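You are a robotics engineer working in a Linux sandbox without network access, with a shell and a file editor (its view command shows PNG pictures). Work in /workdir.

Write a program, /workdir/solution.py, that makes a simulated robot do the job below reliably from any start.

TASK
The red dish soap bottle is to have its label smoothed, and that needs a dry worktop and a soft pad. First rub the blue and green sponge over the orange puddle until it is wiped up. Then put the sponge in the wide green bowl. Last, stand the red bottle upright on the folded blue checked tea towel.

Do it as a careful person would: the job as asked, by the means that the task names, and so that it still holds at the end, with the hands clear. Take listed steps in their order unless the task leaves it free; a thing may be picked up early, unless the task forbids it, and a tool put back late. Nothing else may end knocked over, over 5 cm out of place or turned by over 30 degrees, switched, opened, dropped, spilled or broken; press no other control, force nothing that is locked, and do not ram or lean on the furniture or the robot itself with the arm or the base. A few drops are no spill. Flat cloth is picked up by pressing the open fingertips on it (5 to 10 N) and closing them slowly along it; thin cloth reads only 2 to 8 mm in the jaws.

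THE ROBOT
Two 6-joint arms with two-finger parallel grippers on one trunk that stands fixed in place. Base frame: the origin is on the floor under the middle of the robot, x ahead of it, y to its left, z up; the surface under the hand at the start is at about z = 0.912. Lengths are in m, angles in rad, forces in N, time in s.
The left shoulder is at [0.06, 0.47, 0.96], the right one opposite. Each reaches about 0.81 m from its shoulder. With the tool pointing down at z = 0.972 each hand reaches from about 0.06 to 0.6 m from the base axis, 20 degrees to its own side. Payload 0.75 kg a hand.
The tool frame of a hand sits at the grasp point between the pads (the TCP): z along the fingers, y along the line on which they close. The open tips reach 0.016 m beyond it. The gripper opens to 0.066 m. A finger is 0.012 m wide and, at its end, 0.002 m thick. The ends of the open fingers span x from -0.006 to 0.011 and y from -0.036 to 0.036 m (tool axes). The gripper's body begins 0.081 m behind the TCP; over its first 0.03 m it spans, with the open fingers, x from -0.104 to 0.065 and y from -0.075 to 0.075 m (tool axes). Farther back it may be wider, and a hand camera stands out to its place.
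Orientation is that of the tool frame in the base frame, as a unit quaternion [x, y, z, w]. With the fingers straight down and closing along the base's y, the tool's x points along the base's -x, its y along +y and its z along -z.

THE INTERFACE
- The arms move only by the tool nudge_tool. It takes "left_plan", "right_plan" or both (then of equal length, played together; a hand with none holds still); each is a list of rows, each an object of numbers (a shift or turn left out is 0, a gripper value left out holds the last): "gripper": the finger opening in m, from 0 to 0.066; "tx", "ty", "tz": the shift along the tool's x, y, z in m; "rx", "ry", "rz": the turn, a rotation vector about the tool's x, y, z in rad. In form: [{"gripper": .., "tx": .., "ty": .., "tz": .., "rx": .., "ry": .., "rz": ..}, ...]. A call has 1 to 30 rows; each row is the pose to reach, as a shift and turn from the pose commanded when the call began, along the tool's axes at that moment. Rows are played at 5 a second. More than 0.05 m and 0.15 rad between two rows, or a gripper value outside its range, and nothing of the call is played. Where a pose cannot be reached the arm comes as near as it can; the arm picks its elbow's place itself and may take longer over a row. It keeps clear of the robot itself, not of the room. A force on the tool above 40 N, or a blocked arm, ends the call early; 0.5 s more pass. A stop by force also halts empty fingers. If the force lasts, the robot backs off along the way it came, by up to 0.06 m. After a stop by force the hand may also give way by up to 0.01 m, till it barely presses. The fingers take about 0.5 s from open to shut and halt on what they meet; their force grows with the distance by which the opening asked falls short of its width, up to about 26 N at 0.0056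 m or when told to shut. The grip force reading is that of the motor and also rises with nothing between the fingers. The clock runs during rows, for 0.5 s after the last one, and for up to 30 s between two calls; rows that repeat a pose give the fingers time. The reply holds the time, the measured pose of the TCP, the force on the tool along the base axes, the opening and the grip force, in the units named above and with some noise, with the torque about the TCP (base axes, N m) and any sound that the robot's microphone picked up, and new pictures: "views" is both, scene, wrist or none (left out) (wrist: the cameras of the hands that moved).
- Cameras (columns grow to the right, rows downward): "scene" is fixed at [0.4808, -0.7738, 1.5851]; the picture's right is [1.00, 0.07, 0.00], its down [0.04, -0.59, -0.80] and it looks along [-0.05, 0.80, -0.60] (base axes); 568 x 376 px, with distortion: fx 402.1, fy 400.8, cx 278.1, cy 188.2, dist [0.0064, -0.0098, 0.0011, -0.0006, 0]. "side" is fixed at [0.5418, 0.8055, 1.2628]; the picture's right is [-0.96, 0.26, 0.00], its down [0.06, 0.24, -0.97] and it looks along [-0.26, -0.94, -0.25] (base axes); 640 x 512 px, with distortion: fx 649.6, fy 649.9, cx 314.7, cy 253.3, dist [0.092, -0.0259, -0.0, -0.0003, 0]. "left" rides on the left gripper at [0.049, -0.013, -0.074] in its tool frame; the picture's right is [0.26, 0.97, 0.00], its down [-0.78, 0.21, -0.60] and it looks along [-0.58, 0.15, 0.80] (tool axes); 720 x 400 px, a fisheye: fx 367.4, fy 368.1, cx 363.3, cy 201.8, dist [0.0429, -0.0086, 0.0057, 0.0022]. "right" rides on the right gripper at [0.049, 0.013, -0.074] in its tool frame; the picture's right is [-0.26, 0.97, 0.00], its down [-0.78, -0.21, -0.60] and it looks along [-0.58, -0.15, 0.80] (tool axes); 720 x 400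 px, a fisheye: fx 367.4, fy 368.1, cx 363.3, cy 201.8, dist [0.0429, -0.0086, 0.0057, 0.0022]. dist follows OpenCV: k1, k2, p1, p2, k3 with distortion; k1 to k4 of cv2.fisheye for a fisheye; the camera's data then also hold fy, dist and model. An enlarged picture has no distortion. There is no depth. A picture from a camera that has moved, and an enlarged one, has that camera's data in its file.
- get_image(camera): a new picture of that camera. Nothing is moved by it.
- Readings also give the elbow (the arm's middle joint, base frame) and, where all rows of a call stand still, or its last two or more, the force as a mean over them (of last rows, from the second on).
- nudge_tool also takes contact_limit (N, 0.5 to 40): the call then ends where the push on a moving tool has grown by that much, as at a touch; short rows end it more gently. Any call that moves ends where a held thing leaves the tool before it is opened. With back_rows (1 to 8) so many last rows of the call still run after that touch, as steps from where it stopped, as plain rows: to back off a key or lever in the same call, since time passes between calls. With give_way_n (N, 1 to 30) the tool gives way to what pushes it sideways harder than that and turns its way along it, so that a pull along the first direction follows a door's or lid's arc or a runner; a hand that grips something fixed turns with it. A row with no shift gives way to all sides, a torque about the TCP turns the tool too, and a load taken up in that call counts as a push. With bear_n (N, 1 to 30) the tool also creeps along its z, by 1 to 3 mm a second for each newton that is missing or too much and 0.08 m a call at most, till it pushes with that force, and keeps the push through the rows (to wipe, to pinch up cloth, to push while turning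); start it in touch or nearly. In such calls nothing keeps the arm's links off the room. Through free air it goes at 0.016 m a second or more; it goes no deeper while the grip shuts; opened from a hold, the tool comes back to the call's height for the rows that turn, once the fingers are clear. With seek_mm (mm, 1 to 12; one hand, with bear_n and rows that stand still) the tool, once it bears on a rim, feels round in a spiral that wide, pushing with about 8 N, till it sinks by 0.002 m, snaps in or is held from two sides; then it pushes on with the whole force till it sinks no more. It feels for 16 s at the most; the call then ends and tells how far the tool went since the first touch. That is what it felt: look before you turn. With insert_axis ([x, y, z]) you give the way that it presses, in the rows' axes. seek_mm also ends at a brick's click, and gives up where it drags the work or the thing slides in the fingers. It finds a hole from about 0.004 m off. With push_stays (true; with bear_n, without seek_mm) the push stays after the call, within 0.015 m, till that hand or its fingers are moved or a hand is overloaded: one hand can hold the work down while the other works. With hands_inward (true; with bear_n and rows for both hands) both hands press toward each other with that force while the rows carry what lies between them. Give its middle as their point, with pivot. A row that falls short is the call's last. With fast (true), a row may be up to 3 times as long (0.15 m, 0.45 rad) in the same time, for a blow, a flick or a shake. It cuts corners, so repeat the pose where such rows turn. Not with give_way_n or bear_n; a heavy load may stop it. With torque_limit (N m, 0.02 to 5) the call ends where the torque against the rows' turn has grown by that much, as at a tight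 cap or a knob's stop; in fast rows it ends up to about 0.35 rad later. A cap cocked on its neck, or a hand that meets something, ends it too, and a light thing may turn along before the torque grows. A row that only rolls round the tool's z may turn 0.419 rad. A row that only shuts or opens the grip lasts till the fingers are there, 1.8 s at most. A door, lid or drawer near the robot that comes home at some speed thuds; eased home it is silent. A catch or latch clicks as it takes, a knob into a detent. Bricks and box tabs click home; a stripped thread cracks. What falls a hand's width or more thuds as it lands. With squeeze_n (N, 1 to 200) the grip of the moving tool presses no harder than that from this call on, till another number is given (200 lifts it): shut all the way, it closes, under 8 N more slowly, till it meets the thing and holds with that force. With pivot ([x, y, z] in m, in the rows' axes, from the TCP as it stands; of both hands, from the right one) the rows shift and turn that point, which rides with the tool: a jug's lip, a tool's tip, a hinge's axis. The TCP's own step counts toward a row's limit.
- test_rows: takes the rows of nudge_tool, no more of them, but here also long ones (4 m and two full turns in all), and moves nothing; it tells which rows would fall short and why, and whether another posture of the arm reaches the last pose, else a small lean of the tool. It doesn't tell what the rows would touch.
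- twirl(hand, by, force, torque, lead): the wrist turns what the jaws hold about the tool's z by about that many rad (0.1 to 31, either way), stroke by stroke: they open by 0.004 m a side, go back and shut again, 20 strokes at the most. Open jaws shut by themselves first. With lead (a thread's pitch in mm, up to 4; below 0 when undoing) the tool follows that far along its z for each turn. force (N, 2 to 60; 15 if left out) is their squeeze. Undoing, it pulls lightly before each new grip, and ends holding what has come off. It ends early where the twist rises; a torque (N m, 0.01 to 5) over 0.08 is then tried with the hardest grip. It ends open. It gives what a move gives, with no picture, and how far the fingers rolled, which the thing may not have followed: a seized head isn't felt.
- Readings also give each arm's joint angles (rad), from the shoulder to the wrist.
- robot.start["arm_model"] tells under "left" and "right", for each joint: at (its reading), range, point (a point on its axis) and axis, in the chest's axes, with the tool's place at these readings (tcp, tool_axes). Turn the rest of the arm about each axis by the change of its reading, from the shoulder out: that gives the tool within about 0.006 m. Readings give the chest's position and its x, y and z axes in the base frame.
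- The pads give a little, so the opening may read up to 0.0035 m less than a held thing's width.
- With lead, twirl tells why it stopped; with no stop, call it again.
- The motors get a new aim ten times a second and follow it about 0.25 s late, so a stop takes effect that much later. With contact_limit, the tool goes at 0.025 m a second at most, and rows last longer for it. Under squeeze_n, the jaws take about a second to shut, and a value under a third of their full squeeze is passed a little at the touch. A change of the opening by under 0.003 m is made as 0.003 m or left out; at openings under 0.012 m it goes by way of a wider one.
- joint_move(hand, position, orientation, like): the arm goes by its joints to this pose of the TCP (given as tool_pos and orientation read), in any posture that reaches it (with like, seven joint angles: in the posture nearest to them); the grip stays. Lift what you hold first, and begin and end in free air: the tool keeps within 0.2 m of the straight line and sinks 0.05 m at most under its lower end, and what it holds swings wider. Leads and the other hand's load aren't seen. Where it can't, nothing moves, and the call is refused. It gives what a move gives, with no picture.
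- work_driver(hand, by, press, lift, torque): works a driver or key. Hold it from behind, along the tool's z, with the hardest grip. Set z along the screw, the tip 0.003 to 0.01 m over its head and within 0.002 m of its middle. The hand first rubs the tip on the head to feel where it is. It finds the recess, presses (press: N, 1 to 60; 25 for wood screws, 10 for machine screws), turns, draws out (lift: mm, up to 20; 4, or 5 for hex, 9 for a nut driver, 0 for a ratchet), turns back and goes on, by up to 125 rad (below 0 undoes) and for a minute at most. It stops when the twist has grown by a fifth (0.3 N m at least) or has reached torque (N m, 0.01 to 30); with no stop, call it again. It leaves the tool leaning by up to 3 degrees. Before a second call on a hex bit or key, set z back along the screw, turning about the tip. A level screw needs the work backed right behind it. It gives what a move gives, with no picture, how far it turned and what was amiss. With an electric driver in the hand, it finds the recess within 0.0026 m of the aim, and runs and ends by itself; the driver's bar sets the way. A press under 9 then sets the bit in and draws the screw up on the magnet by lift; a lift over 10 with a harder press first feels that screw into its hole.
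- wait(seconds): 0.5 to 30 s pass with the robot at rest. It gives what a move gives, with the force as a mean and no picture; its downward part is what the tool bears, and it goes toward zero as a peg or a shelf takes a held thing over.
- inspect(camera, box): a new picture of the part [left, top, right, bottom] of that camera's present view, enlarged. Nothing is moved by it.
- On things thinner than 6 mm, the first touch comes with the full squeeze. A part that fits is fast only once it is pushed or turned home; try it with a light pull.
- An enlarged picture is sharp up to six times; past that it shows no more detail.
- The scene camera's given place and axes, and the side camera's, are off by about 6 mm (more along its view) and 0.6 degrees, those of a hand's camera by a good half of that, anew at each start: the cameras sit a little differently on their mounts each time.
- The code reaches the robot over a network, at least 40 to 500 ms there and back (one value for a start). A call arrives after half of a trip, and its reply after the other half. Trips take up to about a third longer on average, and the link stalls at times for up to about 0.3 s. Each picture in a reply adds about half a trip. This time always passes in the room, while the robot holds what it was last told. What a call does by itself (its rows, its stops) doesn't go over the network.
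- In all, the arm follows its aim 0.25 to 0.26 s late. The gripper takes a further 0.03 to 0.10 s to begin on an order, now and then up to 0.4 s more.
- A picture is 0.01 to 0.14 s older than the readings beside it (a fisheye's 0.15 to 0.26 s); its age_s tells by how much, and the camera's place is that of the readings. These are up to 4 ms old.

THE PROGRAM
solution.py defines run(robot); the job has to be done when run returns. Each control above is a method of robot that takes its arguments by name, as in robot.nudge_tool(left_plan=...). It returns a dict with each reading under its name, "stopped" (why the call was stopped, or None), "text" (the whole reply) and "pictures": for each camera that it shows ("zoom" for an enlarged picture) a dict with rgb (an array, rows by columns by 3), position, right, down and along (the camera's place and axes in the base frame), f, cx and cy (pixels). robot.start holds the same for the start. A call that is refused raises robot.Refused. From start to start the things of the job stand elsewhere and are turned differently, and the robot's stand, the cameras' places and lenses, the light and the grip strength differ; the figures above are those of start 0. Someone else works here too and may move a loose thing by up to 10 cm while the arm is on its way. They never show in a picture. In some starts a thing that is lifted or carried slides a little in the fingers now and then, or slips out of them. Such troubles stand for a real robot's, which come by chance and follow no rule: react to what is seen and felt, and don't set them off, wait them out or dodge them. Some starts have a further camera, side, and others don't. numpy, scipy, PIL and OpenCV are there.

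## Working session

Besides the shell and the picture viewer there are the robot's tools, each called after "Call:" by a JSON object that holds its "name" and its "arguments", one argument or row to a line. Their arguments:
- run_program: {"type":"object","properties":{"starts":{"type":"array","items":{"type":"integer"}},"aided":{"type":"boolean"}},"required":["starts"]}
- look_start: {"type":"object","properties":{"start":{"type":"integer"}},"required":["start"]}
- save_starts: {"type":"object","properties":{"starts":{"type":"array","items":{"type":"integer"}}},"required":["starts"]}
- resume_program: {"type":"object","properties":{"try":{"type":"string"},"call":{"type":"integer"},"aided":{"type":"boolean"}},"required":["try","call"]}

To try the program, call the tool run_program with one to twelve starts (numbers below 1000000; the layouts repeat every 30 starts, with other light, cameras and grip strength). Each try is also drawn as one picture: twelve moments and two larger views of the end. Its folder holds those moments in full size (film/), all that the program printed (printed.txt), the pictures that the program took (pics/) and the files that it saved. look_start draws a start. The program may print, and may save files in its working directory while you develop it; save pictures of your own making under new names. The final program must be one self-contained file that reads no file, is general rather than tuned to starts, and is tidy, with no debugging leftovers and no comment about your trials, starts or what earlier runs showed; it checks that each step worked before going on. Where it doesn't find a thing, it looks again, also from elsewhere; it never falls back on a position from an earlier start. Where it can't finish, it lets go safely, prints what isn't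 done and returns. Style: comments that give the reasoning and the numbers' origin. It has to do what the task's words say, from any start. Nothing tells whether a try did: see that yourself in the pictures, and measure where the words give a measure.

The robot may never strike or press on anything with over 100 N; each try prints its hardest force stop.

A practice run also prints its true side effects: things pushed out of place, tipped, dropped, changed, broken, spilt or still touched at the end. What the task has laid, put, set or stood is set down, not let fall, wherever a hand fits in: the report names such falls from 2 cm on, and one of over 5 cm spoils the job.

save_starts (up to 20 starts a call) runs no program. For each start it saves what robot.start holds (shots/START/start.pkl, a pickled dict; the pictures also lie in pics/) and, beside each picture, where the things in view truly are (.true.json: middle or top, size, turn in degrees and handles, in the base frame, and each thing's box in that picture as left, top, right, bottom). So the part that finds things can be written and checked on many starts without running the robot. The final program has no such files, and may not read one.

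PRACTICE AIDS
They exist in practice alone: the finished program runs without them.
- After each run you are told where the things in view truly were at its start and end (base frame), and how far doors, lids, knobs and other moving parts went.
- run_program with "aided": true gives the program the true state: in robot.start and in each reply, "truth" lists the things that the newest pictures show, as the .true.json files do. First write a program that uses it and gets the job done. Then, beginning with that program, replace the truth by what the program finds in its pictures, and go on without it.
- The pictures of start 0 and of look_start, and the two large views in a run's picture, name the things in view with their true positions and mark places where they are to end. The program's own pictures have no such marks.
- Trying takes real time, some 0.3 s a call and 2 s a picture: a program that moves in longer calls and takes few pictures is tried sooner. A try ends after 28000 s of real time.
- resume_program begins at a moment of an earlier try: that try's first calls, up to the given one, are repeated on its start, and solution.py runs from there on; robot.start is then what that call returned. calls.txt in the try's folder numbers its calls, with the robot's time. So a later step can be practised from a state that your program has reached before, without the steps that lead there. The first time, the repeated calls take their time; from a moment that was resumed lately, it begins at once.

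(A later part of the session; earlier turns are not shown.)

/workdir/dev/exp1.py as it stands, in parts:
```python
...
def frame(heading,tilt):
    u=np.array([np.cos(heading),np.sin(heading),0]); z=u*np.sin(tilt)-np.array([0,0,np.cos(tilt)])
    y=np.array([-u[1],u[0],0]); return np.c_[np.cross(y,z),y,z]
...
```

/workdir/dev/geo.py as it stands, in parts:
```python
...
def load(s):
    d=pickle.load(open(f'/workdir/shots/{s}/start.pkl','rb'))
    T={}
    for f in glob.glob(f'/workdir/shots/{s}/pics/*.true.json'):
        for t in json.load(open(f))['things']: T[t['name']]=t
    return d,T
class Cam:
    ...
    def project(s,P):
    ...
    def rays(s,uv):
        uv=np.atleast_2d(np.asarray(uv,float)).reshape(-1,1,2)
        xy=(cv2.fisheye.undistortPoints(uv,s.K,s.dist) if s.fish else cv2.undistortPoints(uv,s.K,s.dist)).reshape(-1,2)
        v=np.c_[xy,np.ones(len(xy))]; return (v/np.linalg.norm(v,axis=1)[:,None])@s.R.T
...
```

View /workdir/dev/b.png

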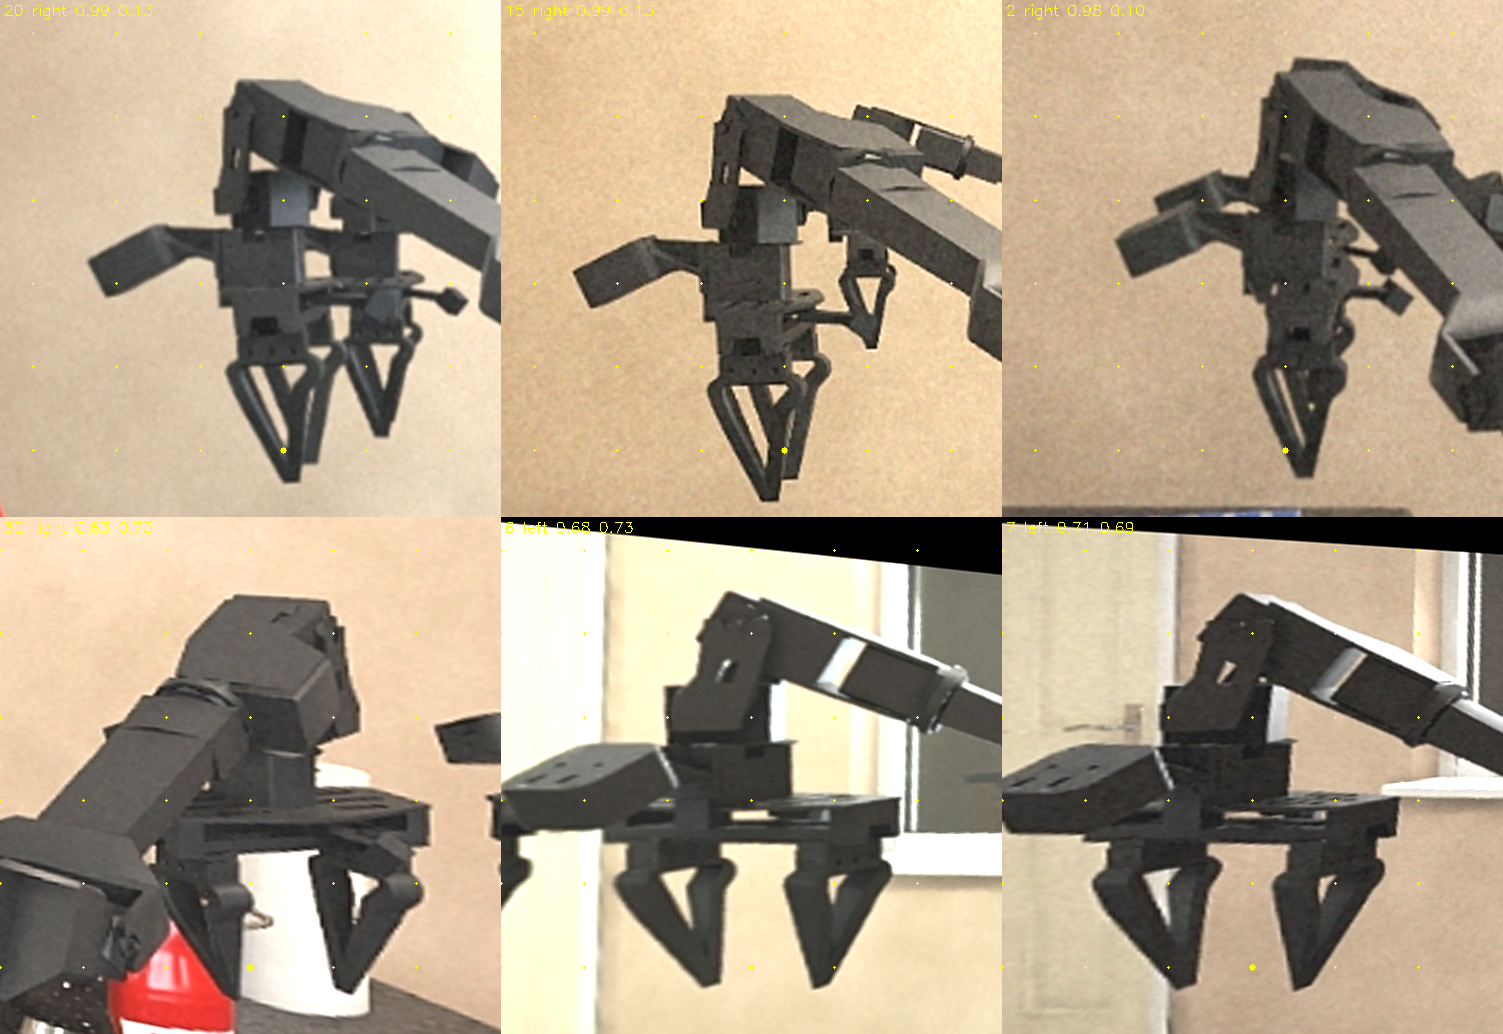

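```bash
cd /workdir; cat > dev/kin.py <<'E'
import numpy as np
from scipy.spatial.transform import Rotation as Rot
UPPER,FORE,HAND=0.3058,0.300,0.1997
SH={'left':np.array([.06,.47,.96]),'right':np.array([.06,-.47,.96])}
def turn(ax,a): return Rot.from_euler(ax,a).as_matrix()
T0=np.array([[0,0,1],[0,1,0],[-1,0,0.]])
def ik(S,p,R):
    w=p-HAND*R[:,2]-S; r=np.hypot(w[0],w[1]); d=np.linalg.norm(w)
    bend=np.arccos(np.clip((d*d-UPPER**2-FORE**2)/(2*UPPER*FORE),-1,1))
    up=-np.arctan2(w[2],r)-np.arctan2(FORE*np.sin(bend),UPPER+FORE*np.cos(bend))
    h=np.arctan2(w[1],w[0]); F=turn('z',h)@turn('y',up+bend)
    a,b,c=Rot.from_matrix(F.T@R@T0.T).as_euler('XYX')
    return np.array([h,up,bend,a,b,c])
E
python3 - <<'E'
import sys,re; sys.path.insert(0,'dev')
from kin import *
from exp1 import frame
np.set_printoptions(precision=3,suppress=True,linewidth=200)
R=frame(np.arctan2(.086,.024),np.radians(28)); prev=None
for l in open('runs/003_start0/printed.txt'):
    m=re.match(r'(\S+) t .* cmd \[(.*?)\] err mm \[(.*?)\] rot \[(.*?)\].* q \[(.*?)\]',l)
    if not m: continue
    cp,e,r=[np.array(m[i].split(),float) for i in (2,3,4)]; q=np.array(m[5].split(','),float)[[0,1,3,4,5,6]]
    qc=ik(SH['right'],cp,R); qr=ik(SH['right'],cp+e/1000,Rot.from_rotvec(np.radians(r)).as_matrix()@R)
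    if prev is None: print(qr,q); prev=qr
    print(m[1],'moved',((qr-prev)*1000).round(),'lag',((qc-qr)*1000).round(),'ik-read',((qr-q+[0,1.3734,-.1974,0,0,0]-np.array([0,0,0,0,0,0]))*1000).round()); prev=qr
E
```

```text
[ 0.017 -1.97   2.015  0.479  1.397 -1.329] [ 0.016 -0.593  2.21   0.478  1.4   -1.33 ]
hover moved [0. 0. 0. 0. 0. 0.] lag [11. -9.  6. -6. -3.  5.] ik-read [   1.   -3. -393.    1.   -3.    1.]
h70 moved [ 142.   39.  141.   10. -238.   30.] lag [ 11.  19.   2.  -5. -11.   8.] ik-read [   2.   -2. -393.   -1.   -2.    1.]
y+2 moved [ 5.  2.  4.  2. -3.  5.] lag [12. 10.  3. -8. -8.  9.] ik-read [  -0.   -3. -394.    1.   -1.    1.]
y+2 moved [ 3. -0.  8.  3. -4. -2.] lag [ 14.   4.  -1. -13.  -4.  17.] ik-read [   0.   -1. -391.    0.   -2.    1.]
y+2 moved [ 7. -1.  4. -0.  1.  6.] lag [ 12.  -2.  -0. -14.  -5.  17.] ik-read [  -0.   -2. -393.    0.   -1.    2.]
y+2 moved [ 0. -1.  4.  1.  1.  1.] lag [ 16.  -8.  -0. -16.  -6.  21.] ik-read [  -2.   -2. -394.    1.    1.   -1.]
y-2 moved [ 0. -0.  1.  0. -1. -0.] lag [ 11.  -1.  -5. -15.  -6.  16.] ik-read [  -2.   -1. -393.    1.    0.   -1.]
y-2 moved [-1.  1. -1.  0.  1. -1.] lag [  8.   5.  -9. -13.  -7.  11.] ik-read [  -1.   -0. -394.    1.    1.   -0.]
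y-2 moved [-1. -0. -1. -2. -1. -1.] lag [  4.  12. -12. -10.  -6.   7.] ik-read [   2.   -0. -395.   -1.   -0.    2.]
y-2 moved [-10.   4.   0.   4.  -1. -13.] lag [ 10.  15. -16. -13.  -5.  14.] ik-read [  -0.   -1. -393.    1.   -1.   -0.]
y-2 moved [-4.  4. -4.  2. -1. -3.] lag [  9.  17. -17. -14.  -4.  12.] ik-read [  -2.   -3. -392.    2.   -2.   -2.]
y-2 moved [-6.  7. -3.  2. -1. -7.] lag [ 11.  17. -18. -15.  -4.  14.] ik-read [  -1.   -3. -392.    4.   -0.   -3.]
z+3 moved [ 0.  1. -8. -1.  4.  3.] lag [ 10.  13. -18. -16.   2.  17.] ik-read [  -0.   -2. -393.    0.    1.    0.]
z+3 moved [-1.  1. -8.  0. 10.  4.] lag [ 11.   9. -19. -18.   2.  19.] ik-read [  -1.   -1. -393.    3.    0.   -1.]
z+3 moved [ 1. -2. -9. -4. 11.  4.] lag [ 10.   9. -18. -17.   1.  20.] ik-read [  -0.   -2. -391.    0.   -1.   -0.]
z-3 moved [-2.  1. -1.  2.  0. -1.] lag [ 12.  10.  -8. -16.  -9.  15.] ik-read [  -3.   -2. -392.    2.    1.   -1.]
z-3 moved [  0.  -0.   1.   0. -13.  -3.] lag [ 12.  13.  -1. -14.  -6.  13.] ik-read [  -3.   -3. -391.    2.    0.   -2.]
z-3 moved [ 0.  1.  8.  2. -8. -5.] lag [ 12.  15.  -0. -14.  -8.  11.] ik-read [  -2.   -2. -392.    3.    1.   -1.]
still moved [ 3.  1.  1. -4. -0.  6.] lag [  9.  14.  -1. -10.  -8.   5.] ik-read [   1.   -1. -394.   -1.    2.    5.]
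corr moved [ 51.  28.  47.  14. -94.  -4.] lag [ 13.  18.   4. -11. -12.  16.] ik-read [  -1.   -1. -393.    1.    1.   -3.]
corr moved [  6.   3.   9.   2. -13.   6.] lag [  9.  15.   4. -10.  -8.   8.] ik-read [   1.   -2. -394.    0.    2.    2.]
corr moved [-0.  0.  2.  1. -1. -1.] lag [  6.  11.   2. -11.  -2.   8.] ik-read [   0.   -2. -392.    1.    0.    1.]
```

```bash
cd /workdir; python3 - <<'E'
import cv2,numpy as np
p='runs/003_start0/pics/'
a=[cv2.imread(p+f) for f in ('001_right.png','002_right.png','027_right.png')]
z=cv2.resize(cv2.imread(p+'029_zoom.png'),(720,400))
cv2.imwrite('dev/b.png',np.vstack([np.hstack(a[:2]),np.hstack([a[2],z])]))
E
ls runs/003_start0/film
```

```text
00_0s.png
01_3s.png
02_3s.png
03_8s.png
04_14s.png
05_14s.png
06_19s.png
07_19s.png
08_26s.png
09_31s.png
10_31s.png
11_31s.png
```

View /workdir/dev/b.png

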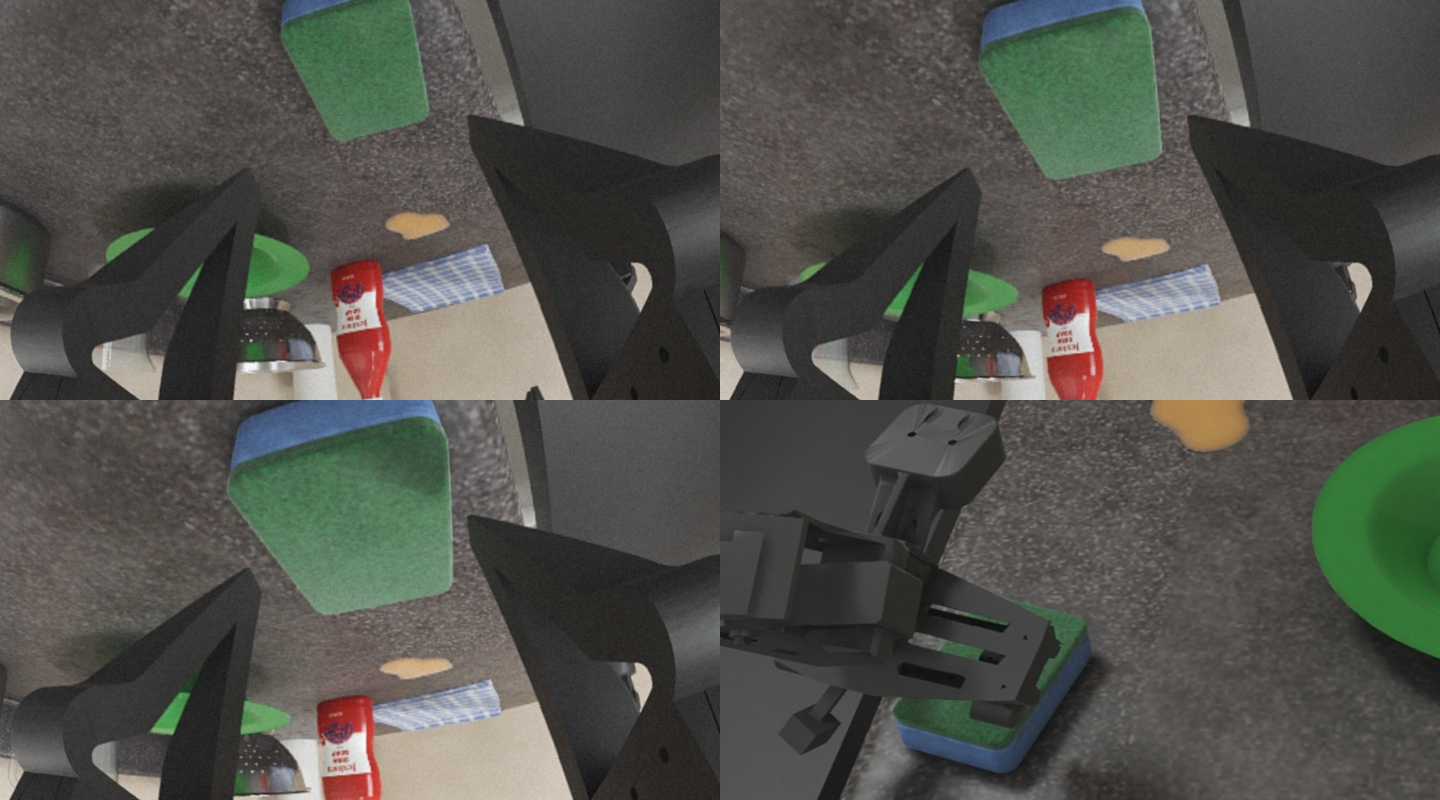

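```bash
cd /workdir; cat > dev/t4.py <<'E'
import sys; sys.path.insert(0,'dev')
from t3 import *
from scipy.optimize import least_squares
def pic(f):
    p=json.load(open(f+'.json')); p['rgb']=cv2.imread(f+'.png')[:,:,::-1].copy(); return Cam(p)
def rrect(L,W,r,z):
    a=np.linspace(0,np.pi/2,6); P=[]
    for k,(sx,sy) in enumerate([(1,1),(-1,1),(-1,-1),(1,-1)]):
        P.append(np.c_[sx*(L/2-r)+r*np.cos(a+k*np.pi/2),sy*(W/2-r)+r*np.sin(a+k*np.pi/2),np.full(6,z)])
    return np.vstack(P)
def hulld(xy,pts):
    h=cv2.convexHull(xy.astype(np.float32),returnPoints=False).ravel(); H=xy[h]; e=np.roll(H,-1,0)-H
    n=np.c_[e[:,1],-e[:,0]]/np.maximum(np.linalg.norm(e,axis=1),1e-12)[:,None]
    return (pts@n.T-(H*n).sum(1)).max(1)
def contour(m):
    n,lab,st,ce=cv2.connectedComponentsWithStats(m.astype(np.uint8)); i=1+st[1:,4].argmax()
    c=max(cv2.findContours((lab==i).astype(np.uint8),cv2.RETR_EXTERNAL,cv2.CHAIN_APPROX_NONE)[0],key=len)[:,0]
    return c[(c[:,1]>1)&(c[:,0]>1)][::3]
C=[pic('runs/003_start0/pics/'+f) for f in ('001_right','002_right','027_right')]
obs=[]
for c in C:
    g=cv2.GaussianBlur(c.rgb.astype(np.float32),(0,0),1); R,G,B=g[...,0],g[...,1],g[...,2]
    gm=(G-np.maximum(R,B))/(G+10)>.09; bm=(B-R)/(B+10)>.2; gm[225:]=0; bm[225:]=0
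    o=[]
    for m in (gm,cv2.morphologyEx((gm|bm).astype(np.uint8),cv2.MORPH_CLOSE,np.ones((5,5)))):
        r=c.rays(contour(m))@c.R; o.append(r[:,:2]/r[:,2:])
    obs.append(o)
m=np.array([0.0078,-0.0025,0.1716,0.1308,-0.3638,0.1007,0.1722,0.5346])
def res(v):
    L,W,r,t,H=v[:5]; out=[]
    Rs=Rot.from_rotvec(v[8:11]).as_matrix()@Rot.from_euler('z',np.arctan2(.086,.024)).as_matrix()
    for i,(c,o) in enumerate(zip(C,obs)):
        dp=v[14+3*i:17+3*i]
        for z,pts in zip((t,H),o):
            P=np.vstack([rrect(L,W,r,0),rrect(L,W,r,-z)])@Rs.T+v[5:8]+dp
            Q=(P-c.pos)@Rot.from_rotvec(v[11:14]).as_matrix()@c.R
            out+=list(367*hulld(Q[:,:2]/Q[:,2:],pts)+.5)
        out+=list(dp/.0002)
    return np.r_[out,v[8:10]*3000]
r=least_squares(res,[.09,.06,.006,.006,.03,.28,-.316,.942]+[0]*15,loss='soft_l1',x_scale=[.001]*8+[.01]*6+[.001]*9)
print(r.x[:8],np.degrees(r.x[8:14]),r.x[14:]*1000,np.abs(res(r.x)).mean())
E
python3 dev/t4.py
```

```text
[ 0.0978  0.0656  0.0089  0.0036  0.0287  0.2846 -0.3083  0.9413] [ 0.0017 -0.0004  0.4349 -2.0282  0.4712  1.1059] [-0.0786 -4.2507  0.0303  0.1395  3.9988 -5.0688 -0.0422  0.      0.3217] 0.5645003703256558
```

```bash
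cd /workdir; mkdir -p dev/src; cat > dev/src/a_geometry.py <<'E'
import cv2
import numpy as np
from scipy.optimize import least_squares
from scipy.spatial.transform import Rotation

# ---------------------------------------------------------------------------------------------
# Dimensions (m). The robot's come from its data sheet and arm model, the things' were measured
# in pictures. Where a thing stands is always found anew.
# ---------------------------------------------------------------------------------------------
TABLE = 0.912
UP = np.array([0.0, 0.0, 1.0])
SHOULDER = {"left": np.array([0.06, 0.47, 0.96]), "right": np.array([0.06, -0.47, 0.96])}
UPPER_ARM, FOREARM, HAND = 0.3058, 0.300, 0.1997
OPEN = 0.066

SPONGE_L, SPONGE_W, SPONGE_H, SPONGE_PAD, SPONGE_CORNER = 0.092, 0.062, 0.030, 0.005, 0.008
BOWL_R, BOWL_H, BOWL_FOOT_R = 0.114, 0.045, 0.05
TOWEL_L, TOWEL_W, TOWEL_H = 0.325, 0.23, 0.005
# The red part of the bottle as ovals: height, half width, half thickness.
BOTTLE = np.array([[0.004, 0.038, 0.024], [0.120, 0.039, 0.025], [0.140, 0.0365, 0.0235],
                   [0.165, 0.026, 0.0185], [0.193, 0.012, 0.012]])
CAP_R, CAP_LOW, CAP_HIGH, BOTTLE_H = 0.015, 0.193, 0.211, 0.225


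def turn(axis, angle):
    return Rotation.from_euler(axis, angle).as_matrix()


def from_vector(rotation_vector):
    return Rotation.from_rotvec(rotation_vector).as_matrix()


def to_vector(rotation):
    return Rotation.from_matrix(rotation).as_rotvec()


def unit(v):
    return v / np.maximum(np.linalg.norm(v, axis=-1, keepdims=True), 1e-12)


def level(angle):
    return np.array([np.cos(angle), np.sin(angle), 0.0])


def bearing(v):
    return float(np.arctan2(v[1], v[0]))


def at_height(point, height):
    """The point of the same x and y that lies `height` over the worktop."""
    return np.array([point[0], point[1], TABLE + height])


def apart(a, b):
    """Distance along the worktop."""
    return float(np.hypot(a[0] - b[0], a[1] - b[1]))


def oval(a, b, z, n=24):
    t = np.arange(n) * 2 * np.pi / n
    return np.c_[a * np.cos(t), b * np.sin(t), np.full(n, z)]


def rounded_rectangle(length, width, corner, z):
    t = (np.arange(24) + 0.5) * 2 * np.pi / 24
    centres = np.c_[np.sign(np.cos(t)) * (length / 2 - corner), np.sign(np.sin(t)) * (width / 2 - corner)]
    return np.c_[centres + corner * np.c_[np.cos(t), np.sin(t)], np.full(24, z)]


def hull_of(xy):
    return xy[cv2.convexHull(xy.astype(np.float32), returnPoints=False).ravel()]


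def beyond_hull(hull, xy):
    """How far each point lies outside a convex outline (negative: inside)."""
    edges = np.roll(hull, -1, axis=0) - hull
    normals = unit(np.c_[edges[:, 1], -edges[:, 0]])
    return (xy @ normals.T - (hull * normals).sum(axis=1)).max(axis=1)
E
cat > dev/t5.py <<'E'
import sys; sys.path.insert(0,'dev')
from geo import *
# colour statistics of the known things
def wb(c):
    X,Y=np.meshgrid(np.linspace(.36,.75,20),np.linspace(-.45,.3,30)); uv=c.project(np.c_[X.ravel(),Y.ravel(),np.full(X.size,.912)]).round().astype(int)
    g=cv2.GaussianBlur(c.rgb.astype(np.float32),(0,0),1.0); ok=(uv>=0).all(1)&(uv[:,0]<g.shape[1])&(uv[:,1]<g.shape[0])
    v=g[uv[ok,1],uv[ok,0]]; ch=np.median(v/v.mean(1,keepdims=True),0); return g/ch,ch,np.median(v)
S={}
for s in range(40):
    d,T=load(s)
    for cn in ('scene','side','right'):
        c=Cam(d['pictures'][cn]); g,ch,lum=wb(c); S.setdefault('cast',[]).append([*ch*100,lum])
        if cn=='right': continue
        bw=np.array(T['pasta bowl']['centre'])
        for n,P in dict(sponge=np.array(T['block sponge']['centre'])+[0,0,.014],bowl=bw,bottle=np.array(T['dish soap squeeze bottle']['centre'])+[0,0,.02],puddle=np.r_[bw[:2]+[-.2,.15],.912],stain=np.r_[bw[:2]+[-.215,-.285],.912]).items():
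            u=c.project(P)[0].round().astype(int)
            if 3<u[0]<g.shape[1]-3 and 3<u[1]<g.shape[0]-3:
                R,G,B=np.median(g[u[1]-1:u[1]+2,u[0]-1:u[0]+2].reshape(-1,3),0)
                S.setdefault(n,[]).append([R,G,B,100*(G-max(R,B))/(G+10),100*(R-G)/(R+10),100*(R-B)/(R+10),100*R/lum])
for n,v in S.items(): print(n); print(np.percentile(v,[0,5,15,50,95,100],axis=0).round().astype(int).T)
E
python3 dev/t5.py | tr -s ' ' | paste -sd' ' | sed 's/\]\] /]]\n/g'
```

```text
cast [[ 96 99 100 103 108 111]  [ 97 98 99 100 101 106]  [ 82 90 93 95 100 101]  [ 46 48 54 61 76 85]]
sponge [[ 30 35 41 55 85 113]  [ 46 58 65 79 102 129]  [ 35 41 48 63 90 112]  [-27 10 12 18 25 26]  [-60 -53 -50 -36 -21 21]  [-19 -16 -15 -11 -5 29]  [ 56 64 69 89 122 134]]
bowl [[ 28 34 37 42 83 160]  [ 24 66 74 85 106 169]  [ 23 36 40 47 73 168]  [-136 -4 35 41 44 45]  [-106 -100 -93 -84 -4 58]  [ -15 -13 -12 -8 0 58]  [ 48 52 58 69 120 245]]
bottle [[ 73 85 95 112 156 172]  [ 19 27 30 36 53 119]  [ 18 24 28 34 54 133]  [-225 -217 -200 -164 -110 -41]  [ 29 52 57 62 68 69]  [ 21 54 58 64 70 71]  [ 108 119 143 186 276 309]]
puddle [[ 24 124 136 150 171 187]  [ 25 90 101 111 132 145]  [ 24 56 62 72 95 113]  [-38 -37 -35 -31 -19 1]  [ -2 16 21 24 27 27]  [ -1 34 40 49 54 55]  [ 47 201 219 237 286 314]]
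stain [[ 49 58 63 93 124 130]  [ 42 53 62 92 121 133]  [ 40 54 62 91 121 138]  [-113 -7 -5 -2 0 0]  [ -3 -2 -1 1 6 53]  [ -9 -5 -3 0 13 55]  [ 104 107 112 132 183 185]]
```

```bash
cd /workdir; cat > dev/src/b_vision.py <<'E'


# ---------------------------------------------------------------------------------------------
# Pictures
# ---------------------------------------------------------------------------------------------
class View:
    """A picture, its camera, its colour maps, and the bodies that stand in its way."""

    def __init__(self, picture, pose=None):
        self.rgb = picture["rgb"]
        self.height, self.width = self.rgb.shape[:2]
        self.focal = np.array([picture["f"], picture.get("fy", picture["f"])], float)
        self.middle = np.array([picture["cx"], picture["cy"]], float)
        self.fisheye = picture.get("model") == "fisheye"
        self.dist = np.array(picture.get("dist", np.zeros(5)), float)
        self.position, self.axes = pose or self.given_pose(picture)
        self.screens = []
        smooth = cv2.GaussianBlur(self.rgb.astype(np.float32), (0, 0), 0.8)
        # Worktop and robot are grey and fill most of the darker half: they give the colour cast.
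        sample = smooth[::6, ::6].reshape(-1, 3) + 1
        grey = sample.mean(axis=1)
        dull = (np.ptp(sample, axis=1) < 0.35 * grey) & (grey < np.percentile(grey, 70))
        cast = np.median(sample[dull] / grey[dull, None], axis=0) if dull.sum() > 100 else np.ones(3)
        red, green, blue = np.moveaxis(smooth / cast.astype(np.float32), 2, 0)
        self.light = (red + green + blue) / 3
        # Signed maps for finding edges, in grey levels.
        self.greenness = green - np.maximum(red, blue)
        self.coolness = np.maximum(green, blue) - red
        self.redness = red - np.maximum(green, blue)
        # Masks by ratios, which don't depend on the light's strength. Typical ratios: pad 0.18
        # and bowl 0.4 green, bottle 0.6 red, puddle 0.24 red and 0.5 against blue, worktop 0.
        red_ratio = self.redness / (red + 10)
        self.green = self.greenness > 0.075 * (green + 10)
        self.blue = (blue - red > 0.17 * (blue + 10)) & (blue > green)
        self.red = (red_ratio > 0.4) & (green - blue < 0.15 * red)
        self.orange = (red_ratio > 0.07) & (green - blue > 0.09 * (red + 10)) & (red - blue > 0.22 * (red + 10))

    @staticmethod
    def given_pose(picture):
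        axes = np.array([picture["right"], picture["down"], picture["along"]], float).T
        return np.array(picture["position"], float), Rotation.from_matrix(axes).as_matrix()

    def flat(self, points):
        """Points in the distortion-free image plane, where straight edges stay straight."""
        local = (np.atleast_2d(points) - self.position) @ self.axes
        return local[:, :2] / np.maximum(local[:, 2:], 0.003)

    def pixels(self, xy):
        k = self.dist
        r2 = (xy ** 2).sum(axis=-1, keepdims=True)
        if self.fisheye:
            r = np.sqrt(r2) + 1e-9
            t = np.arctan(r)
            xy = xy / r * t * (1 + k[0] * t ** 2 + k[1] * t ** 4 + k[2] * t ** 6 + k[3] * t ** 8)
        else:
            # The polynomial folds back far outside the picture, so it is held at its rim's value.
            r2 = np.minimum(r2, 1.5)
            x, y = xy[..., :1], xy[..., 1:]
            skew = np.concatenate([2 * k[2] * x * y + k[3] * (r2 + 2 * x * x),
                                   2 * k[3] * x * y + k[2] * (r2 + 2 * y * y)], axis=-1)
            xy = xy * (1 + k[0] * r2 + k[1] * r2 ** 2 + k[4] * r2 ** 3) + skew * (r2 < 1.5)
        return xy * self.focal + self.middle

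    def project(self, points):
        return self.pixels(self.flat(points))

    def read(self, image, uv):
        """The image's values at pixels of any array shape; zero outside the picture."""
        maps = np.clip(uv, -9, 9999).astype(np.float32).reshape(-1, uv.shape[-2], 2)
        values = cv2.remap(image.astype(np.float32, copy=False), maps, None, cv2.INTER_LINEAR)
        return values.reshape(uv.shape[:-1] + image.shape[2:])

    def open_at(self, xy, distance, margin=0.0):
        """Which image-plane points, at that distance, lie in the picture and behind no screen."""
        uv = self.pixels(xy)
        free = (uv > 2).all(axis=1) & (uv < [self.width - 3, self.height - 3]).all(axis=1)
        for body in self.screens:
            if ((body - self.position) @ self.axes[:, 2]).max() < 0.01:
                continue
            nearest = np.linalg.norm(body - self.position, axis=1).min()
            outline = hull_of(self.flat(body))
            near = free & (distance > nearest)
            near &= (xy > outline.min(axis=0) - margin).all(axis=1) & (xy < outline.max(axis=0) + margin).all(axis=1)
            if len(outline) > 2 and near.any():
                free[near] = beyond_hull(outline, xy[near]) > margin
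        return free

    def sees(self, points):
        points = np.atleast_2d(points)
        return self.open_at(self.flat(points), np.linalg.norm(points - self.position, axis=1))

    def covers(self, body, points, margin=0.0):
        """Which points appear within the outline of a convex body, grown by `margin` m."""
        reach = np.linalg.norm(body.mean(axis=0) - self.position)
        return beyond_hull(hull_of(self.flat(body)), self.flat(points)) < margin / reach


class Plan:
    """A picture redrawn from above, for things of a known height over the worktop."""

    CELL = 0.004
    # All of the worktop that either hand can reach.
    X, Y = np.arange(0.15, 0.88, CELL), np.arange(-0.62, 0.66, CELL)

    def __init__(self, view, height):
        x, y = np.meshgrid(self.X, self.Y, indexing="ij")
        self.view, self.shape = view, x.shape
        self.points = np.c_[x.ravel(), y.ravel(), np.full(x.size, TABLE + height)]
        self.uv = view.project(self.points).reshape(self.shape + (2,))
        self.seen = view.sees(self.points).reshape(self.shape)

    def draw(self, mask):
        return self.view.read(mask, self.uv)

    def within(self, body, margin):
        return self.view.covers(body, self.points, margin).reshape(self.shape)

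    def best_match(self, inside, outside, depth_of, size, rim, yaws):
        """Slide a shape over the plan: `inside` votes within it, `outside` in a rim round it.

        Returns the score (1 at best), the place and the yaw.
        """
        n = int((size / 2 + rim) / self.CELL) + 1
        x, y = np.mgrid[-n:n + 1, -n:n + 1] * self.CELL
        inside, outside = inside.astype(np.float32), outside.astype(np.float32)
        best = (-np.inf, None, 0.0)
        for yaw in yaws:
            depth = depth_of(x * np.cos(yaw) + y * np.sin(yaw), y * np.cos(yaw) - x * np.sin(yaw))
            body, band = (depth > 0).astype(np.float32), ((depth <= 0) & (depth > -rim)).astype(np.float32)
            score = cv2.filter2D(inside, -1, body / body.sum(), borderType=cv2.BORDER_CONSTANT)
            score += cv2.filter2D(outside, -1, band / band.sum(), borderType=cv2.BORDER_CONSTANT)
            if score.max() > best[0]:
                best = (float(score.max()), self.points[score.argmax()], yaw)
        return best


def rectangle_depth(length, width):
    return lambda x, y: np.minimum(length / 2 - abs(x), width / 2 - abs(y))


def edge_points(view, body, feature, reach, contrast, count=64):
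    """Search across a body's expected outline, `reach` pixels either way, for the colour's edge.

    Returns the edge points in the image plane, and how many places were open to view.
    """
    outline = hull_of(view.flat(body))
    sides = np.roll(outline, -1, axis=0) - outline
    ends = np.cumsum(np.linalg.norm(sides, axis=1))
    along = (np.arange(count) + 0.5) * ends[-1] / count
    side = np.searchsorted(ends, along)
    tangent = unit(sides[side])
    xy = outline[side] + sides[side] - tangent * (ends[side] - along)[:, None]
    # A pixel of a fisheye covers more of the image plane the farther out it lies.
    normal = np.c_[tangent[:, 1], -tangent[:, 0]]
    pixel = 1e-4 / np.linalg.norm(view.pixels(xy + 1e-4 * normal) - view.pixels(xy), axis=1)[:, None]
    steps = np.arange(-reach - 2, reach + 2.1, 0.5)
    lines = xy[:, None] + steps[:, None] * (normal * pixel)[:, None]
    profile = sum(view.read(feature, view.pixels(lines + k * (tangent * pixel)[:, None])) for k in (-1, 0, 1)) / 3
    drop = profile[:, :-8] + profile[:, 2:-6] - profile[:, 6:-2] - profile[:, 8:]
    at = (drop * (1 - 0.4 * (steps[4:-4] / reach) ** 2)).argmax(axis=1)
    rows = np.arange(count)
    found = lines[rows, at + 4]
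    distance, margin = np.linalg.norm(body.mean(axis=0) - view.position), 4 / view.focal[0]
    is_open = view.open_at(xy, distance, margin)
    good = is_open & view.open_at(found, distance, margin) & (drop[rows, at] / 2 > contrast)
    return found[good], int(is_open.sum())


def fit_outline(view, parts, guess, spread, reaches):
    """Fit a model's outlines to the picture's edges.

    parts(x) lists (convex body, colour map, least contrast) for the parameters x, and `spread`
    is how far each parameter may be from `guess`. Returns x and the share of the open outline
    that lies on an edge.
    """
    guess, spread = np.asarray(guess, float), np.asarray(spread, float)
    x, share = guess, 0.0
    for reach in reaches:
        edges = [edge_points(view, body, feature, reach, contrast) for body, feature, contrast in parts(x)]
        if sum(len(found) for found, _ in edges) < 10:
            return x, 0.0

        def misses(scaled):
            bodies = [part[0] for part in parts(guess + scaled * spread)]
            return view.focal[0] * np.concatenate([beyond_hull(hull_of(view.flat(body)), found)
                                                   for body, (found, _) in zip(bodies, edges)])

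        def residuals(scaled):
            # A logarithmic loss, so that edges of other things hardly count.
            soft = max(1.0, reach / 5)
            miss = misses(scaled) / soft
            return np.r_[np.sign(miss) * np.sqrt(np.log1p(miss ** 2)) * 0.7, scaled]

        scaled = least_squares(residuals, (x - guess) / spread, method="lm", max_nfev=120, xtol=1e-3, ftol=1e-3).x
        x = guess + scaled * spread
        share = float((abs(misses(scaled)) < 2.5).sum() / max(20, sum(n for _, n in edges)))
    return x, share


# ---------------------------------------------------------------------------------------------
# The things
# ---------------------------------------------------------------------------------------------
class Thing:
    """Where something stands: the middle of its underside, its axes, and how well that fitted."""

    def __init__(self, place, yaw=0.0, fit=1.0, lean=(0.0, 0.0)):
        self.place, self.yaw, self.fit = np.array(place, float), float(yaw), fit
        self.axes = from_vector([lean[0], lean[1], 0.0]) @ turn("z", yaw)

    def put(self, points):
        return self.place + points @ self.axes.T


def slab(low, high):
    return np.vstack([rounded_rectangle(SPONGE_L, SPONGE_W, SPONGE_CORNER, z) for z in (low, high)])


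def ovals(rows):
    return np.vstack([oval(a, b, z) for z, a, b in rows])


SPONGE_BODY, PAD_BODY = slab(0.0, SPONGE_H), slab(SPONGE_H - SPONGE_PAD, SPONGE_H)
BOWL_BODY = np.vstack([oval(BOWL_R, BOWL_R, BOWL_H, 48), oval(BOWL_FOOT_R, BOWL_FOOT_R, 0.0)])
BOTTLE_BODY = ovals(BOTTLE)
CAP_BODY = ovals([(CAP_LOW, CAP_R, CAP_R), (CAP_HIGH, CAP_R, CAP_R), (BOTTLE_H, 0.008, 0.008)])
WHOLE_BOTTLE = np.vstack([BOTTLE_BODY, CAP_BODY])


def find_bowl(view):
    plan = Plan(view, BOWL_H)
    green = plan.draw(view.green)
    score, place, _ = plan.best_match(green - 0.5 * (1 - green) * plan.seen, -green,
                                      lambda x, y: BOWL_R - np.hypot(x, y), 2 * BOWL_R, 0.02, [0.0])
    if score < 0.3:
        return None
    x, share = fit_outline(view, lambda x: [(Thing(at_height(x, 0)).put(BOWL_BODY), view.greenness, 12)],
                           place[:2], [0.02, 0.02], [6, 3])
    return Thing(at_height(x, 0), fit=share) if share > 0.3 else Thing(at_height(place, 0), fit=share)


def sponge_parts(view, sponge):
    return [(sponge.put(PAD_BODY), view.greenness, 4), (sponge.put(SPONGE_BODY), view.coolness, 6)]


def find_sponge(view, bowl):
    """The sponge on the worktop: a pad-sized green patch that isn't part of the bowl."""
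    plan = Plan(view, SPONGE_H - SPONGE_PAD / 2)
    counts = ~plan.within(bowl.put(BOWL_BODY), 0.004) if bowl else np.ones(plan.shape, bool)
    green = plan.draw(view.green) * counts
    score, place, yaw = plan.best_match(green - 0.5 * (1 - green) * (plan.seen & counts), -green,
                                        rectangle_depth(SPONGE_L, SPONGE_W), np.hypot(SPONGE_L, SPONGE_W),
                                        0.012, np.radians(np.arange(0, 180, 10)))
    if score < 0.35:
        return None
    x, share = fit_outline(view, lambda x: sponge_parts(view, Thing(at_height(x, 0), x[2])),
                           [place[0], place[1], yaw], [0.01, 0.01, 0.3], [6, 4, 3])
    return Thing(at_height(x, 0), x[2], share)


def find_towel(view):
    """The checked towel: a rectangle of its size in which blue and white alternate."""
    plan = Plan(view, TOWEL_H)
    blue = plan.draw(view.blue)
    # Over one repeat of the check (3 cm) about half is blue; a plain blue thing is all blue.
    local = cv2.blur(blue, (9, 9))
    cloth = cv2.morphologyEx((blue > 0.5).astype(np.uint8), cv2.MORPH_CLOSE, np.ones((7, 7), np.uint8))
    cloth = (cloth > 0) & (local < 0.95)
    score, place, yaw = plan.best_match(cloth - 1.0 * (~cloth & plan.seen), -1.0 * cloth,
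                                        rectangle_depth(TOWEL_L, TOWEL_W), np.hypot(TOWEL_L, TOWEL_W),
                                        0.03, np.radians(np.arange(0, 180, 6)))
    return Thing(at_height(place, 0), yaw, score) if score > 0.2 else None


def bottle_score(view, places, yaw):
    """For each place, how much of a standing bottle's shoulder is red, less the red beside it."""
    heights = np.array([0.015, 0.105, 0.12, 0.135, 0.15, 0.165, 0.18])
    across = unit(np.cross(places - view.position, UP))
    facing = (across @ level(yaw))[:, None]
    wide, thick = (np.interp(heights, BOTTLE[:, 0], BOTTLE[:, k]) for k in (1, 2))
    half = np.sqrt((wide * facing) ** 2 + thick ** 2 * (1 - facing ** 2))

    def red_at(points):
        return view.read(view.red, view.project(points.reshape(-1, 3)).reshape(len(places), -1, 2)).mean(axis=1)

    axis = places[:, None] + heights[:, None] * UP
    inside = np.mean([red_at(axis + (k * half)[..., None] * across[:, None]) for k in (-0.7, 0, 0.7)], axis=0)
    beside = np.mean([red_at(axis + (k * (half + 0.01))[..., None] * across[:, None]) for k in (-1, 1)], axis=0)
    return inside - beside - 0.3 * red_at(places + (BOTTLE_H - 0.005) * UP)


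def find_bottle(view):
    """The bottle, if it stands upright."""
    x, y = np.meshgrid(Plan.X[::2], Plan.Y[::2])
    places = np.c_[x.ravel(), y.ravel(), np.full(x.size, TABLE)]
    places = places[view.read(view.red, view.project(places + 0.13 * UP).reshape(x.shape + (2,))).ravel() > 0.5]
    if not len(places):
        return None
    best = None
    for yaw in np.radians([0, 45, 90, 135]):
        scores = bottle_score(view, places, yaw)
        if scores.max() < 0.45:
            continue
        x, share = fit_outline(view, lambda x: [(Thing(at_height(x, 0), x[2]).put(BOTTLE_BODY), view.redness, 15)],
                               [*places[scores.argmax(), :2], yaw], [0.02, 0.02, 0.6], [6, 4, 3])
        share *= bottle_score(view, at_height(x, 0)[None], x[2])[0]
        if best is None or share > best.fit:
            best = Thing(at_height(x, 0), x[2], share)
    return best if best and best.fit > 0.25 else None


def find_puddle(view):
    """The worktop points of the puddle: the largest bright orange patch with bare worktop round it."""
    plan = Plan(view, 0.0)
    orange = plan.draw(view.orange) > 0.5
    light, vivid = plan.draw(view.light), plan.draw(view.redness / (view.light + 10))
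    count, labels = cv2.connectedComponents(orange.astype(np.uint8))
    best = None
    for label in range(1, count):
        patch = labels == label
        # Between 6 and 80 cm2: walls and drawer fronts are larger.
        if not 0.0006 < patch.sum() * Plan.CELL ** 2 < 0.008:
            continue
        near, far = (cv2.dilate(patch.astype(np.uint8), np.ones((k, k), np.uint8)) > 0 for k in (5, 11))
        ring = far & ~near & plan.seen
        # The puddle is half as bright again as the worktop, and redder than dried stains or wood.
        if ring.sum() < 20 or np.median(light[patch]) < 1.2 * np.median(light[ring]):
            continue
        print('cand', plan.points[patch.ravel()].mean(0).round(2), patch.sum(), round(np.median(vivid[patch]), 2), round(np.median(light[patch]) / np.median(light[ring]), 2)) if VERBOSE else 0  #D
        if np.median(vivid[patch]) > 0.18 and (best is None or patch.sum() > len(best)):
            best = plan.points[patch.ravel()]
    return best
E
cat > dev/t6.py <<'E'
import sys,time; sys.path.insert(0,'dev')
from geo import load
VERBOSE=False
exec(open('dev/src/a_geometry.py').read()+open('dev/src/b_vision.py').read())
np.set_printoptions(precision=3,suppress=True,linewidth=200)
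def wrap(a): return (np.degrees(a)+90)%180-90
cn=sys.argv[1]
for s in range(40):
    d,T=load(s); t0=time.time(); v=View(d['pictures'][cn]); o=f'{s:2d}'
    bowl=find_bowl(v); sp=find_sponge(v,bowl); tw=find_towel(v); bt=find_bottle(v); pd=find_puddle(v)
    c=np.array(T['block sponge']['corners']); L=max([c[1]-c[0],c[2]-c[1]],key=lambda v:np.linalg.norm(v[:2]))
    for n,th,yaw in [('pasta bowl',bowl,0),('block sponge',sp,bearing(L)),('tea towel',tw,np.pi/2),('dish soap squeeze bottle',bt,np.radians(T['dish soap squeeze bottle']['yaw']))]:
        if th is None: o+=' | '+n[-6:]+' NONE        '; continue
        e=(th.place-T[n]['centre'])[:2]*1000; o+=f' | {e[0]:4.0f} {e[1]:4.0f} {wrap(th.yaw-yaw):3.0f}d {th.fit:.2f}'
    o+=' | '+('NONE' if pd is None else f"{((pd.mean(0)[:2]-T['pasta bowl']['centre'][:2]-[-.2,.15])*1000).round()} {len(pd)}")
    print(o,round(time.time()-t0,1))
E
python3 dev/t6.py scene
```

```text
 0 |   -2   -7   0d 1.00 |   -3   -7   0d 1.00 |    0    2  -6d 0.20 |   -4  -11  -2d 0.85 | [-3. -6.] 298 0.5
 1 |    6  -11   0d 1.00 |    3  -13  -1d 1.00 |   10  -14  -6d 0.70 |    7   -8   8d 0.68 | [-6.  2.] 143 0.5
 2 |    0    6   0d 1.00 |   -5    6   0d 1.00 |    0   28  -6d 0.62 |   -1    7  -5d 0.74 | [-4. 11.] 298 0.5
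 3 |    6   -9   0d 1.00 |    5   -7  -1d 1.00 |   12  -12  -6d 0.63 |    6  -12  -0d 0.79 | [ 9. -9.] 279 0.5
 4 |   -2    5   0d 1.00 |   -7    9  -1d 1.00 |    2   26  -6d 0.47 |   -4   10  -4d 0.84 | [-4. 10.] 300 0.7
 5 |   19    2   0d 0.69 |   14    0  -1d 0.88 |   16    0  -6d 0.89 |   12    5  -6d 0.89 | [274. 556.] 74 0.6
 6 |  -13    5   0d 1.00 |  -15    6  -0d 1.00 |  -16   22  -6d 0.74 |  -15    5   3d 0.80 | [-15.   8.] 301 0.6
 7 |    6    7   0d 1.00 |    3    7  -1d 1.00 |    8   20  -6d 0.57 |    4    6  -0d 0.80 | [6. 9.] 294 0.5
 8 |   16    4   0d 1.00 |   15    5  -1d 1.00 |   20   20  -6d 0.69 |   14   -1 -11d 0.94 | [17.  4.] 296 0.6
 9 |   -2    8   0d 1.00 |    0    8  -1d 1.00 |    2    0  -6d 0.70 |   -1    7  -4d 0.45 | [-0.  6.] 274 0.5
10 |   -3   17   0d 1.00 |   -5   20   1d 1.00 |    0   38  -6d 0.37 |   -2   17   1d 0.82 | [-3. 23.] 295 0.5
11 |    6  -24   0d 0.84 |   -0  -23  -1d 0.98 |    8  -20  -6d 0.58 |    2  -12  12d 0.72 | [  2. -15.] 294 0.5
12 |    3    1   0d 1.00 |    5    4  -1d 1.00 |  towel NONE         |    3   -3  -2d 0.86 | [7. 3.] 293 0.5
13 |   11   -7   0d 1.00 |   14   -8   0d 1.00 |   14   -6  -6d 0.70 |   11  -26  13d 0.78 | [ 15. -10.] 285 0.6
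14 |    2  -12   0d 1.00 |    1  -11   0d 1.00 |    6  -10  -6d 0.80 |    2  -15  -2d 0.74 | [  3. -11.] 290 0.5
15 |   -2   -6   0d 1.00 |   -1   -3  -0d 1.00 |   -6  -10  -6d 0.72 |   -2  -20  -0d 0.89 | [-0. -6.] 290 0.5
16 |    8    5   0d 1.00 |    8    5  -1d 1.00 |   14   10  -6d 0.77 |   15   -9  73d 0.79 | [10.  5.] 290 0.5
17 |    8   17   0d 1.00 |   11   17   1d 1.00 |    8    4   0d 0.65 |   10   15   4d 0.66 | [ 7. 18.] 218 0.5
18 |  -18   29   0d 0.86 |  -12   22   1d 0.64 |  -12   12  -6d 0.88 |  -19   25  -2d 0.75 | [-11.  21.] 271 0.5
19 |   10   -6   0d 0.94 |    7  -11  -1d 0.99 |    4  -12   0d 0.67 |    7    1   6d 0.73 | [ 7. -7.] 277 0.5
20 |    9  -13   0d 0.73 |    0  -16  -1d 1.00 |    6  -14  -6d 0.67 |    3   -6   2d 0.83 | [ 3. -9.] 288 0.5
21 |    0    9   0d 1.00 |    1    9  -0d 1.00 |    4   12  -6d 0.58 |   -1    8   9d 0.83 | [ 1. 12.] 304 0.5
22 |   15  -10   0d 1.00 |   18  -11   1d 1.00 |   24  -10  -6d 0.64 |   15  -16  -2d 0.76 | [ 19. -13.] 271 0.5
23 |    0    6   0d 1.00 |   -1   12  -1d 1.00 |  -12   20   0d 0.46 |    1    4  -8d 0.64 | [ 1. 11.] 284 0.5
24 |    3   -4   0d 1.00 |    2   -4   0d 1.00 |   10    2  -6d 0.75 |    5   -5  -9d 0.70 | NONE 0.5
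25 |   -8   14   0d 1.00 |   -5   14   0d 1.00 |   -6    6  -6d 0.80 |  -11    9  38d 0.74 | [-5. 15.] 286 0.5
26 |   -7   -6   0d 0.89 |  -11  -11   2d 1.00 |   -4  -10  -6d 0.66 |   -8   -1   1d 0.89 | [-9. -4.] 290 0.5
27 |    3   -8   0d 0.84 |   -2   -8   1d 0.96 |    6  -10  -6d 0.67 |   -0   -1  -5d 0.89 | [ 1. -3.] 266 0.5
28 |   -4  -12   0d 1.00 |   -6  -10  -1d 1.00 |    0   -6  -6d 0.74 |   -3  -15  -5d 0.68 | [ -3. -10.] 289 0.5
29 |    7   37   0d 0.75 |   15   32   0d 0.94 |   10   12   0d 0.82 |   13   40 -15d 0.62 | [14. 24.] 248 0.5
30 |   -4    2   0d 1.00 |   -6    4   0d 1.00 |  towel NONE         |   -5   -1  -4d 0.87 | [-3.  4.] 303 0.5
31 |   -8    3   0d 1.00 |   -9    4  -1d 1.00 |    2    2  -6d 0.86 |   -3    0  -7d 0.75 | NONE 0.5
32 |   14  -21   0d 0.81 |   10  -20  -0d 1.00 |   12  -20   0d 0.69 |   10  -10   8d 0.75 | [ 12. -15.] 289 0.5
33 |   15  -11   0d 0.81 |   12  -11   1d 1.00 |   16  -12  -6d 0.66 |   12   -4   7d 0.68 | [14. -5.] 290 0.5
34 |   10    5   0d 0.97 |    6    9  -0d 1.00 |   14   -6  -6d 0.41 |   10    9   9d 0.75 | [10. 12.] 318 0.4
35 |   -2   -1   0d 1.00 |   -5   -4   1d 1.00 |   -4   -4   0d 0.67 |    4   15  17d 0.89 | [-3. -0.] 289 0.5
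36 |   12  -13   0d 0.88 |    8  -15   1d 0.95 |    4  -14   0d 0.68 |    7   -7   1d 0.85 | [  9. -12.] 276 0.4
37 |    5    3   0d 1.00 |    3    2   1d 1.00 |    4   16  -6d 0.72 |    0   -1   5d 0.81 | [4. 3.] 278 0.4
38 |    5    5   0d 1.00 |    1    5   1d 1.00 |    0   24  -6d 0.65 |    1    5  -1d 0.86 | [1. 7.] 306 0.5
39 |  -11    4   0d 1.00 |   -9    3   0d 1.00 |  -14   -4  -6d 0.64 |  -15   -1 -32d 0.78 | [-10.   2.] 304 0.4
```

```bash
cd /workdir; cat > dev/t7.py <<'E'
import sys,time; sys.path.insert(0,'dev')
from geo import load
VERBOSE=False
exec(open('dev/src/a_geometry.py').read()+open('dev/src/b_vision.py').read())
ims=[]
for s,cn in [(24,'scene'),(31,'scene'),(5,'scene'),(12,'scene'),(0,'scene'),(20,'side')]:
    d,T=load(s); v=View(d['pictures'][cn]); m=np.zeros_like(v.rgb); m[v.orange]=(0,140,255); m[v.blue]=(255,0,0); m[v.green]=(0,200,0); m[v.red]=(0,0,255)
    ims.append(np.hstack([cv2.resize(x,(426,282),interpolation=cv2.INTER_AREA) for x in (v.rgb[:,:,::-1],m)]))
cv2.imwrite('dev/b.png',np.vstack([np.hstack(ims[i:i+2]) for i in (0,2,4)]))
VERBOSE=True
for s in (24,31,5,19,14,16,4,22):
    print(s); find_puddle(View(load(s)[0]['pictures']['scene']))
for s in (0,1,2,3,4,5,6,7):
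    print(s,'right'); find_puddle(View(load(s)[0]['pictures']['right']))
E
python3 dev/t7.py | paste -sd' '
```

```text
24 cand [ 0.35 -0.51  0.91] 113 0.12 1.24 31 cand [ 0.33 -0.5   0.91] 116 0.12 1.24 5 cand [0.2  0.31 0.91] 161 0.15 1.2 cand [ 0.31 -0.45  0.91] 104 0.11 1.23 cand [0.38 0.01 0.91] 68 0.2 1.47 cand [0.62 0.56 0.91] 74 0.2 1.27 19 cand [ 0.36 -0.01  0.91] 277 0.33 1.47 14 cand [ 0.35 -0.51  0.91] 101 0.12 1.24 cand [ 0.4  -0.06  0.91] 290 0.31 1.5 16 cand [ 0.41 -0.04  0.91] 290 0.32 1.51 4 cand [ 0.4  -0.04  0.91] 300 0.33 1.59 22 cand [ 0.47 -0.06  0.91] 271 0.31 1.57 0 right cand [ 0.29 -0.48  0.91] 118 0.12 1.2 cand [ 0.34 -0.04  0.91] 256 0.31 1.56 1 right cand [ 0.33 -0.48  0.91] 137 0.12 1.27 cand [ 0.4  -0.06  0.91] 134 0.33 1.64 2 right cand [ 0.34 -0.02  0.91] 238 0.36 1.53 3 right cand [ 0.39 -0.52  0.91] 94 0.11 1.27 4 right cand [ 0.34 -0.49  0.91] 130 0.11 1.26 cand [ 0.39 -0.07  0.91] 122 0.34 1.65 5 right cand [0.34 0.   0.91] 148 0.32 1.57 6 right cand [ 0.37 -0.48  0.91] 81 0.09 1.34 cand [ 0.46 -0.06  0.91] 174 0.31 1.6 7 right cand [0.31 0.12 0.91] 38 0.12 1.34 cand [ 0.38 -0.56  0.91] 103 0.1 1.31 cand [ 0.47 -0.13  0.91] 76 0.3 1.8
```

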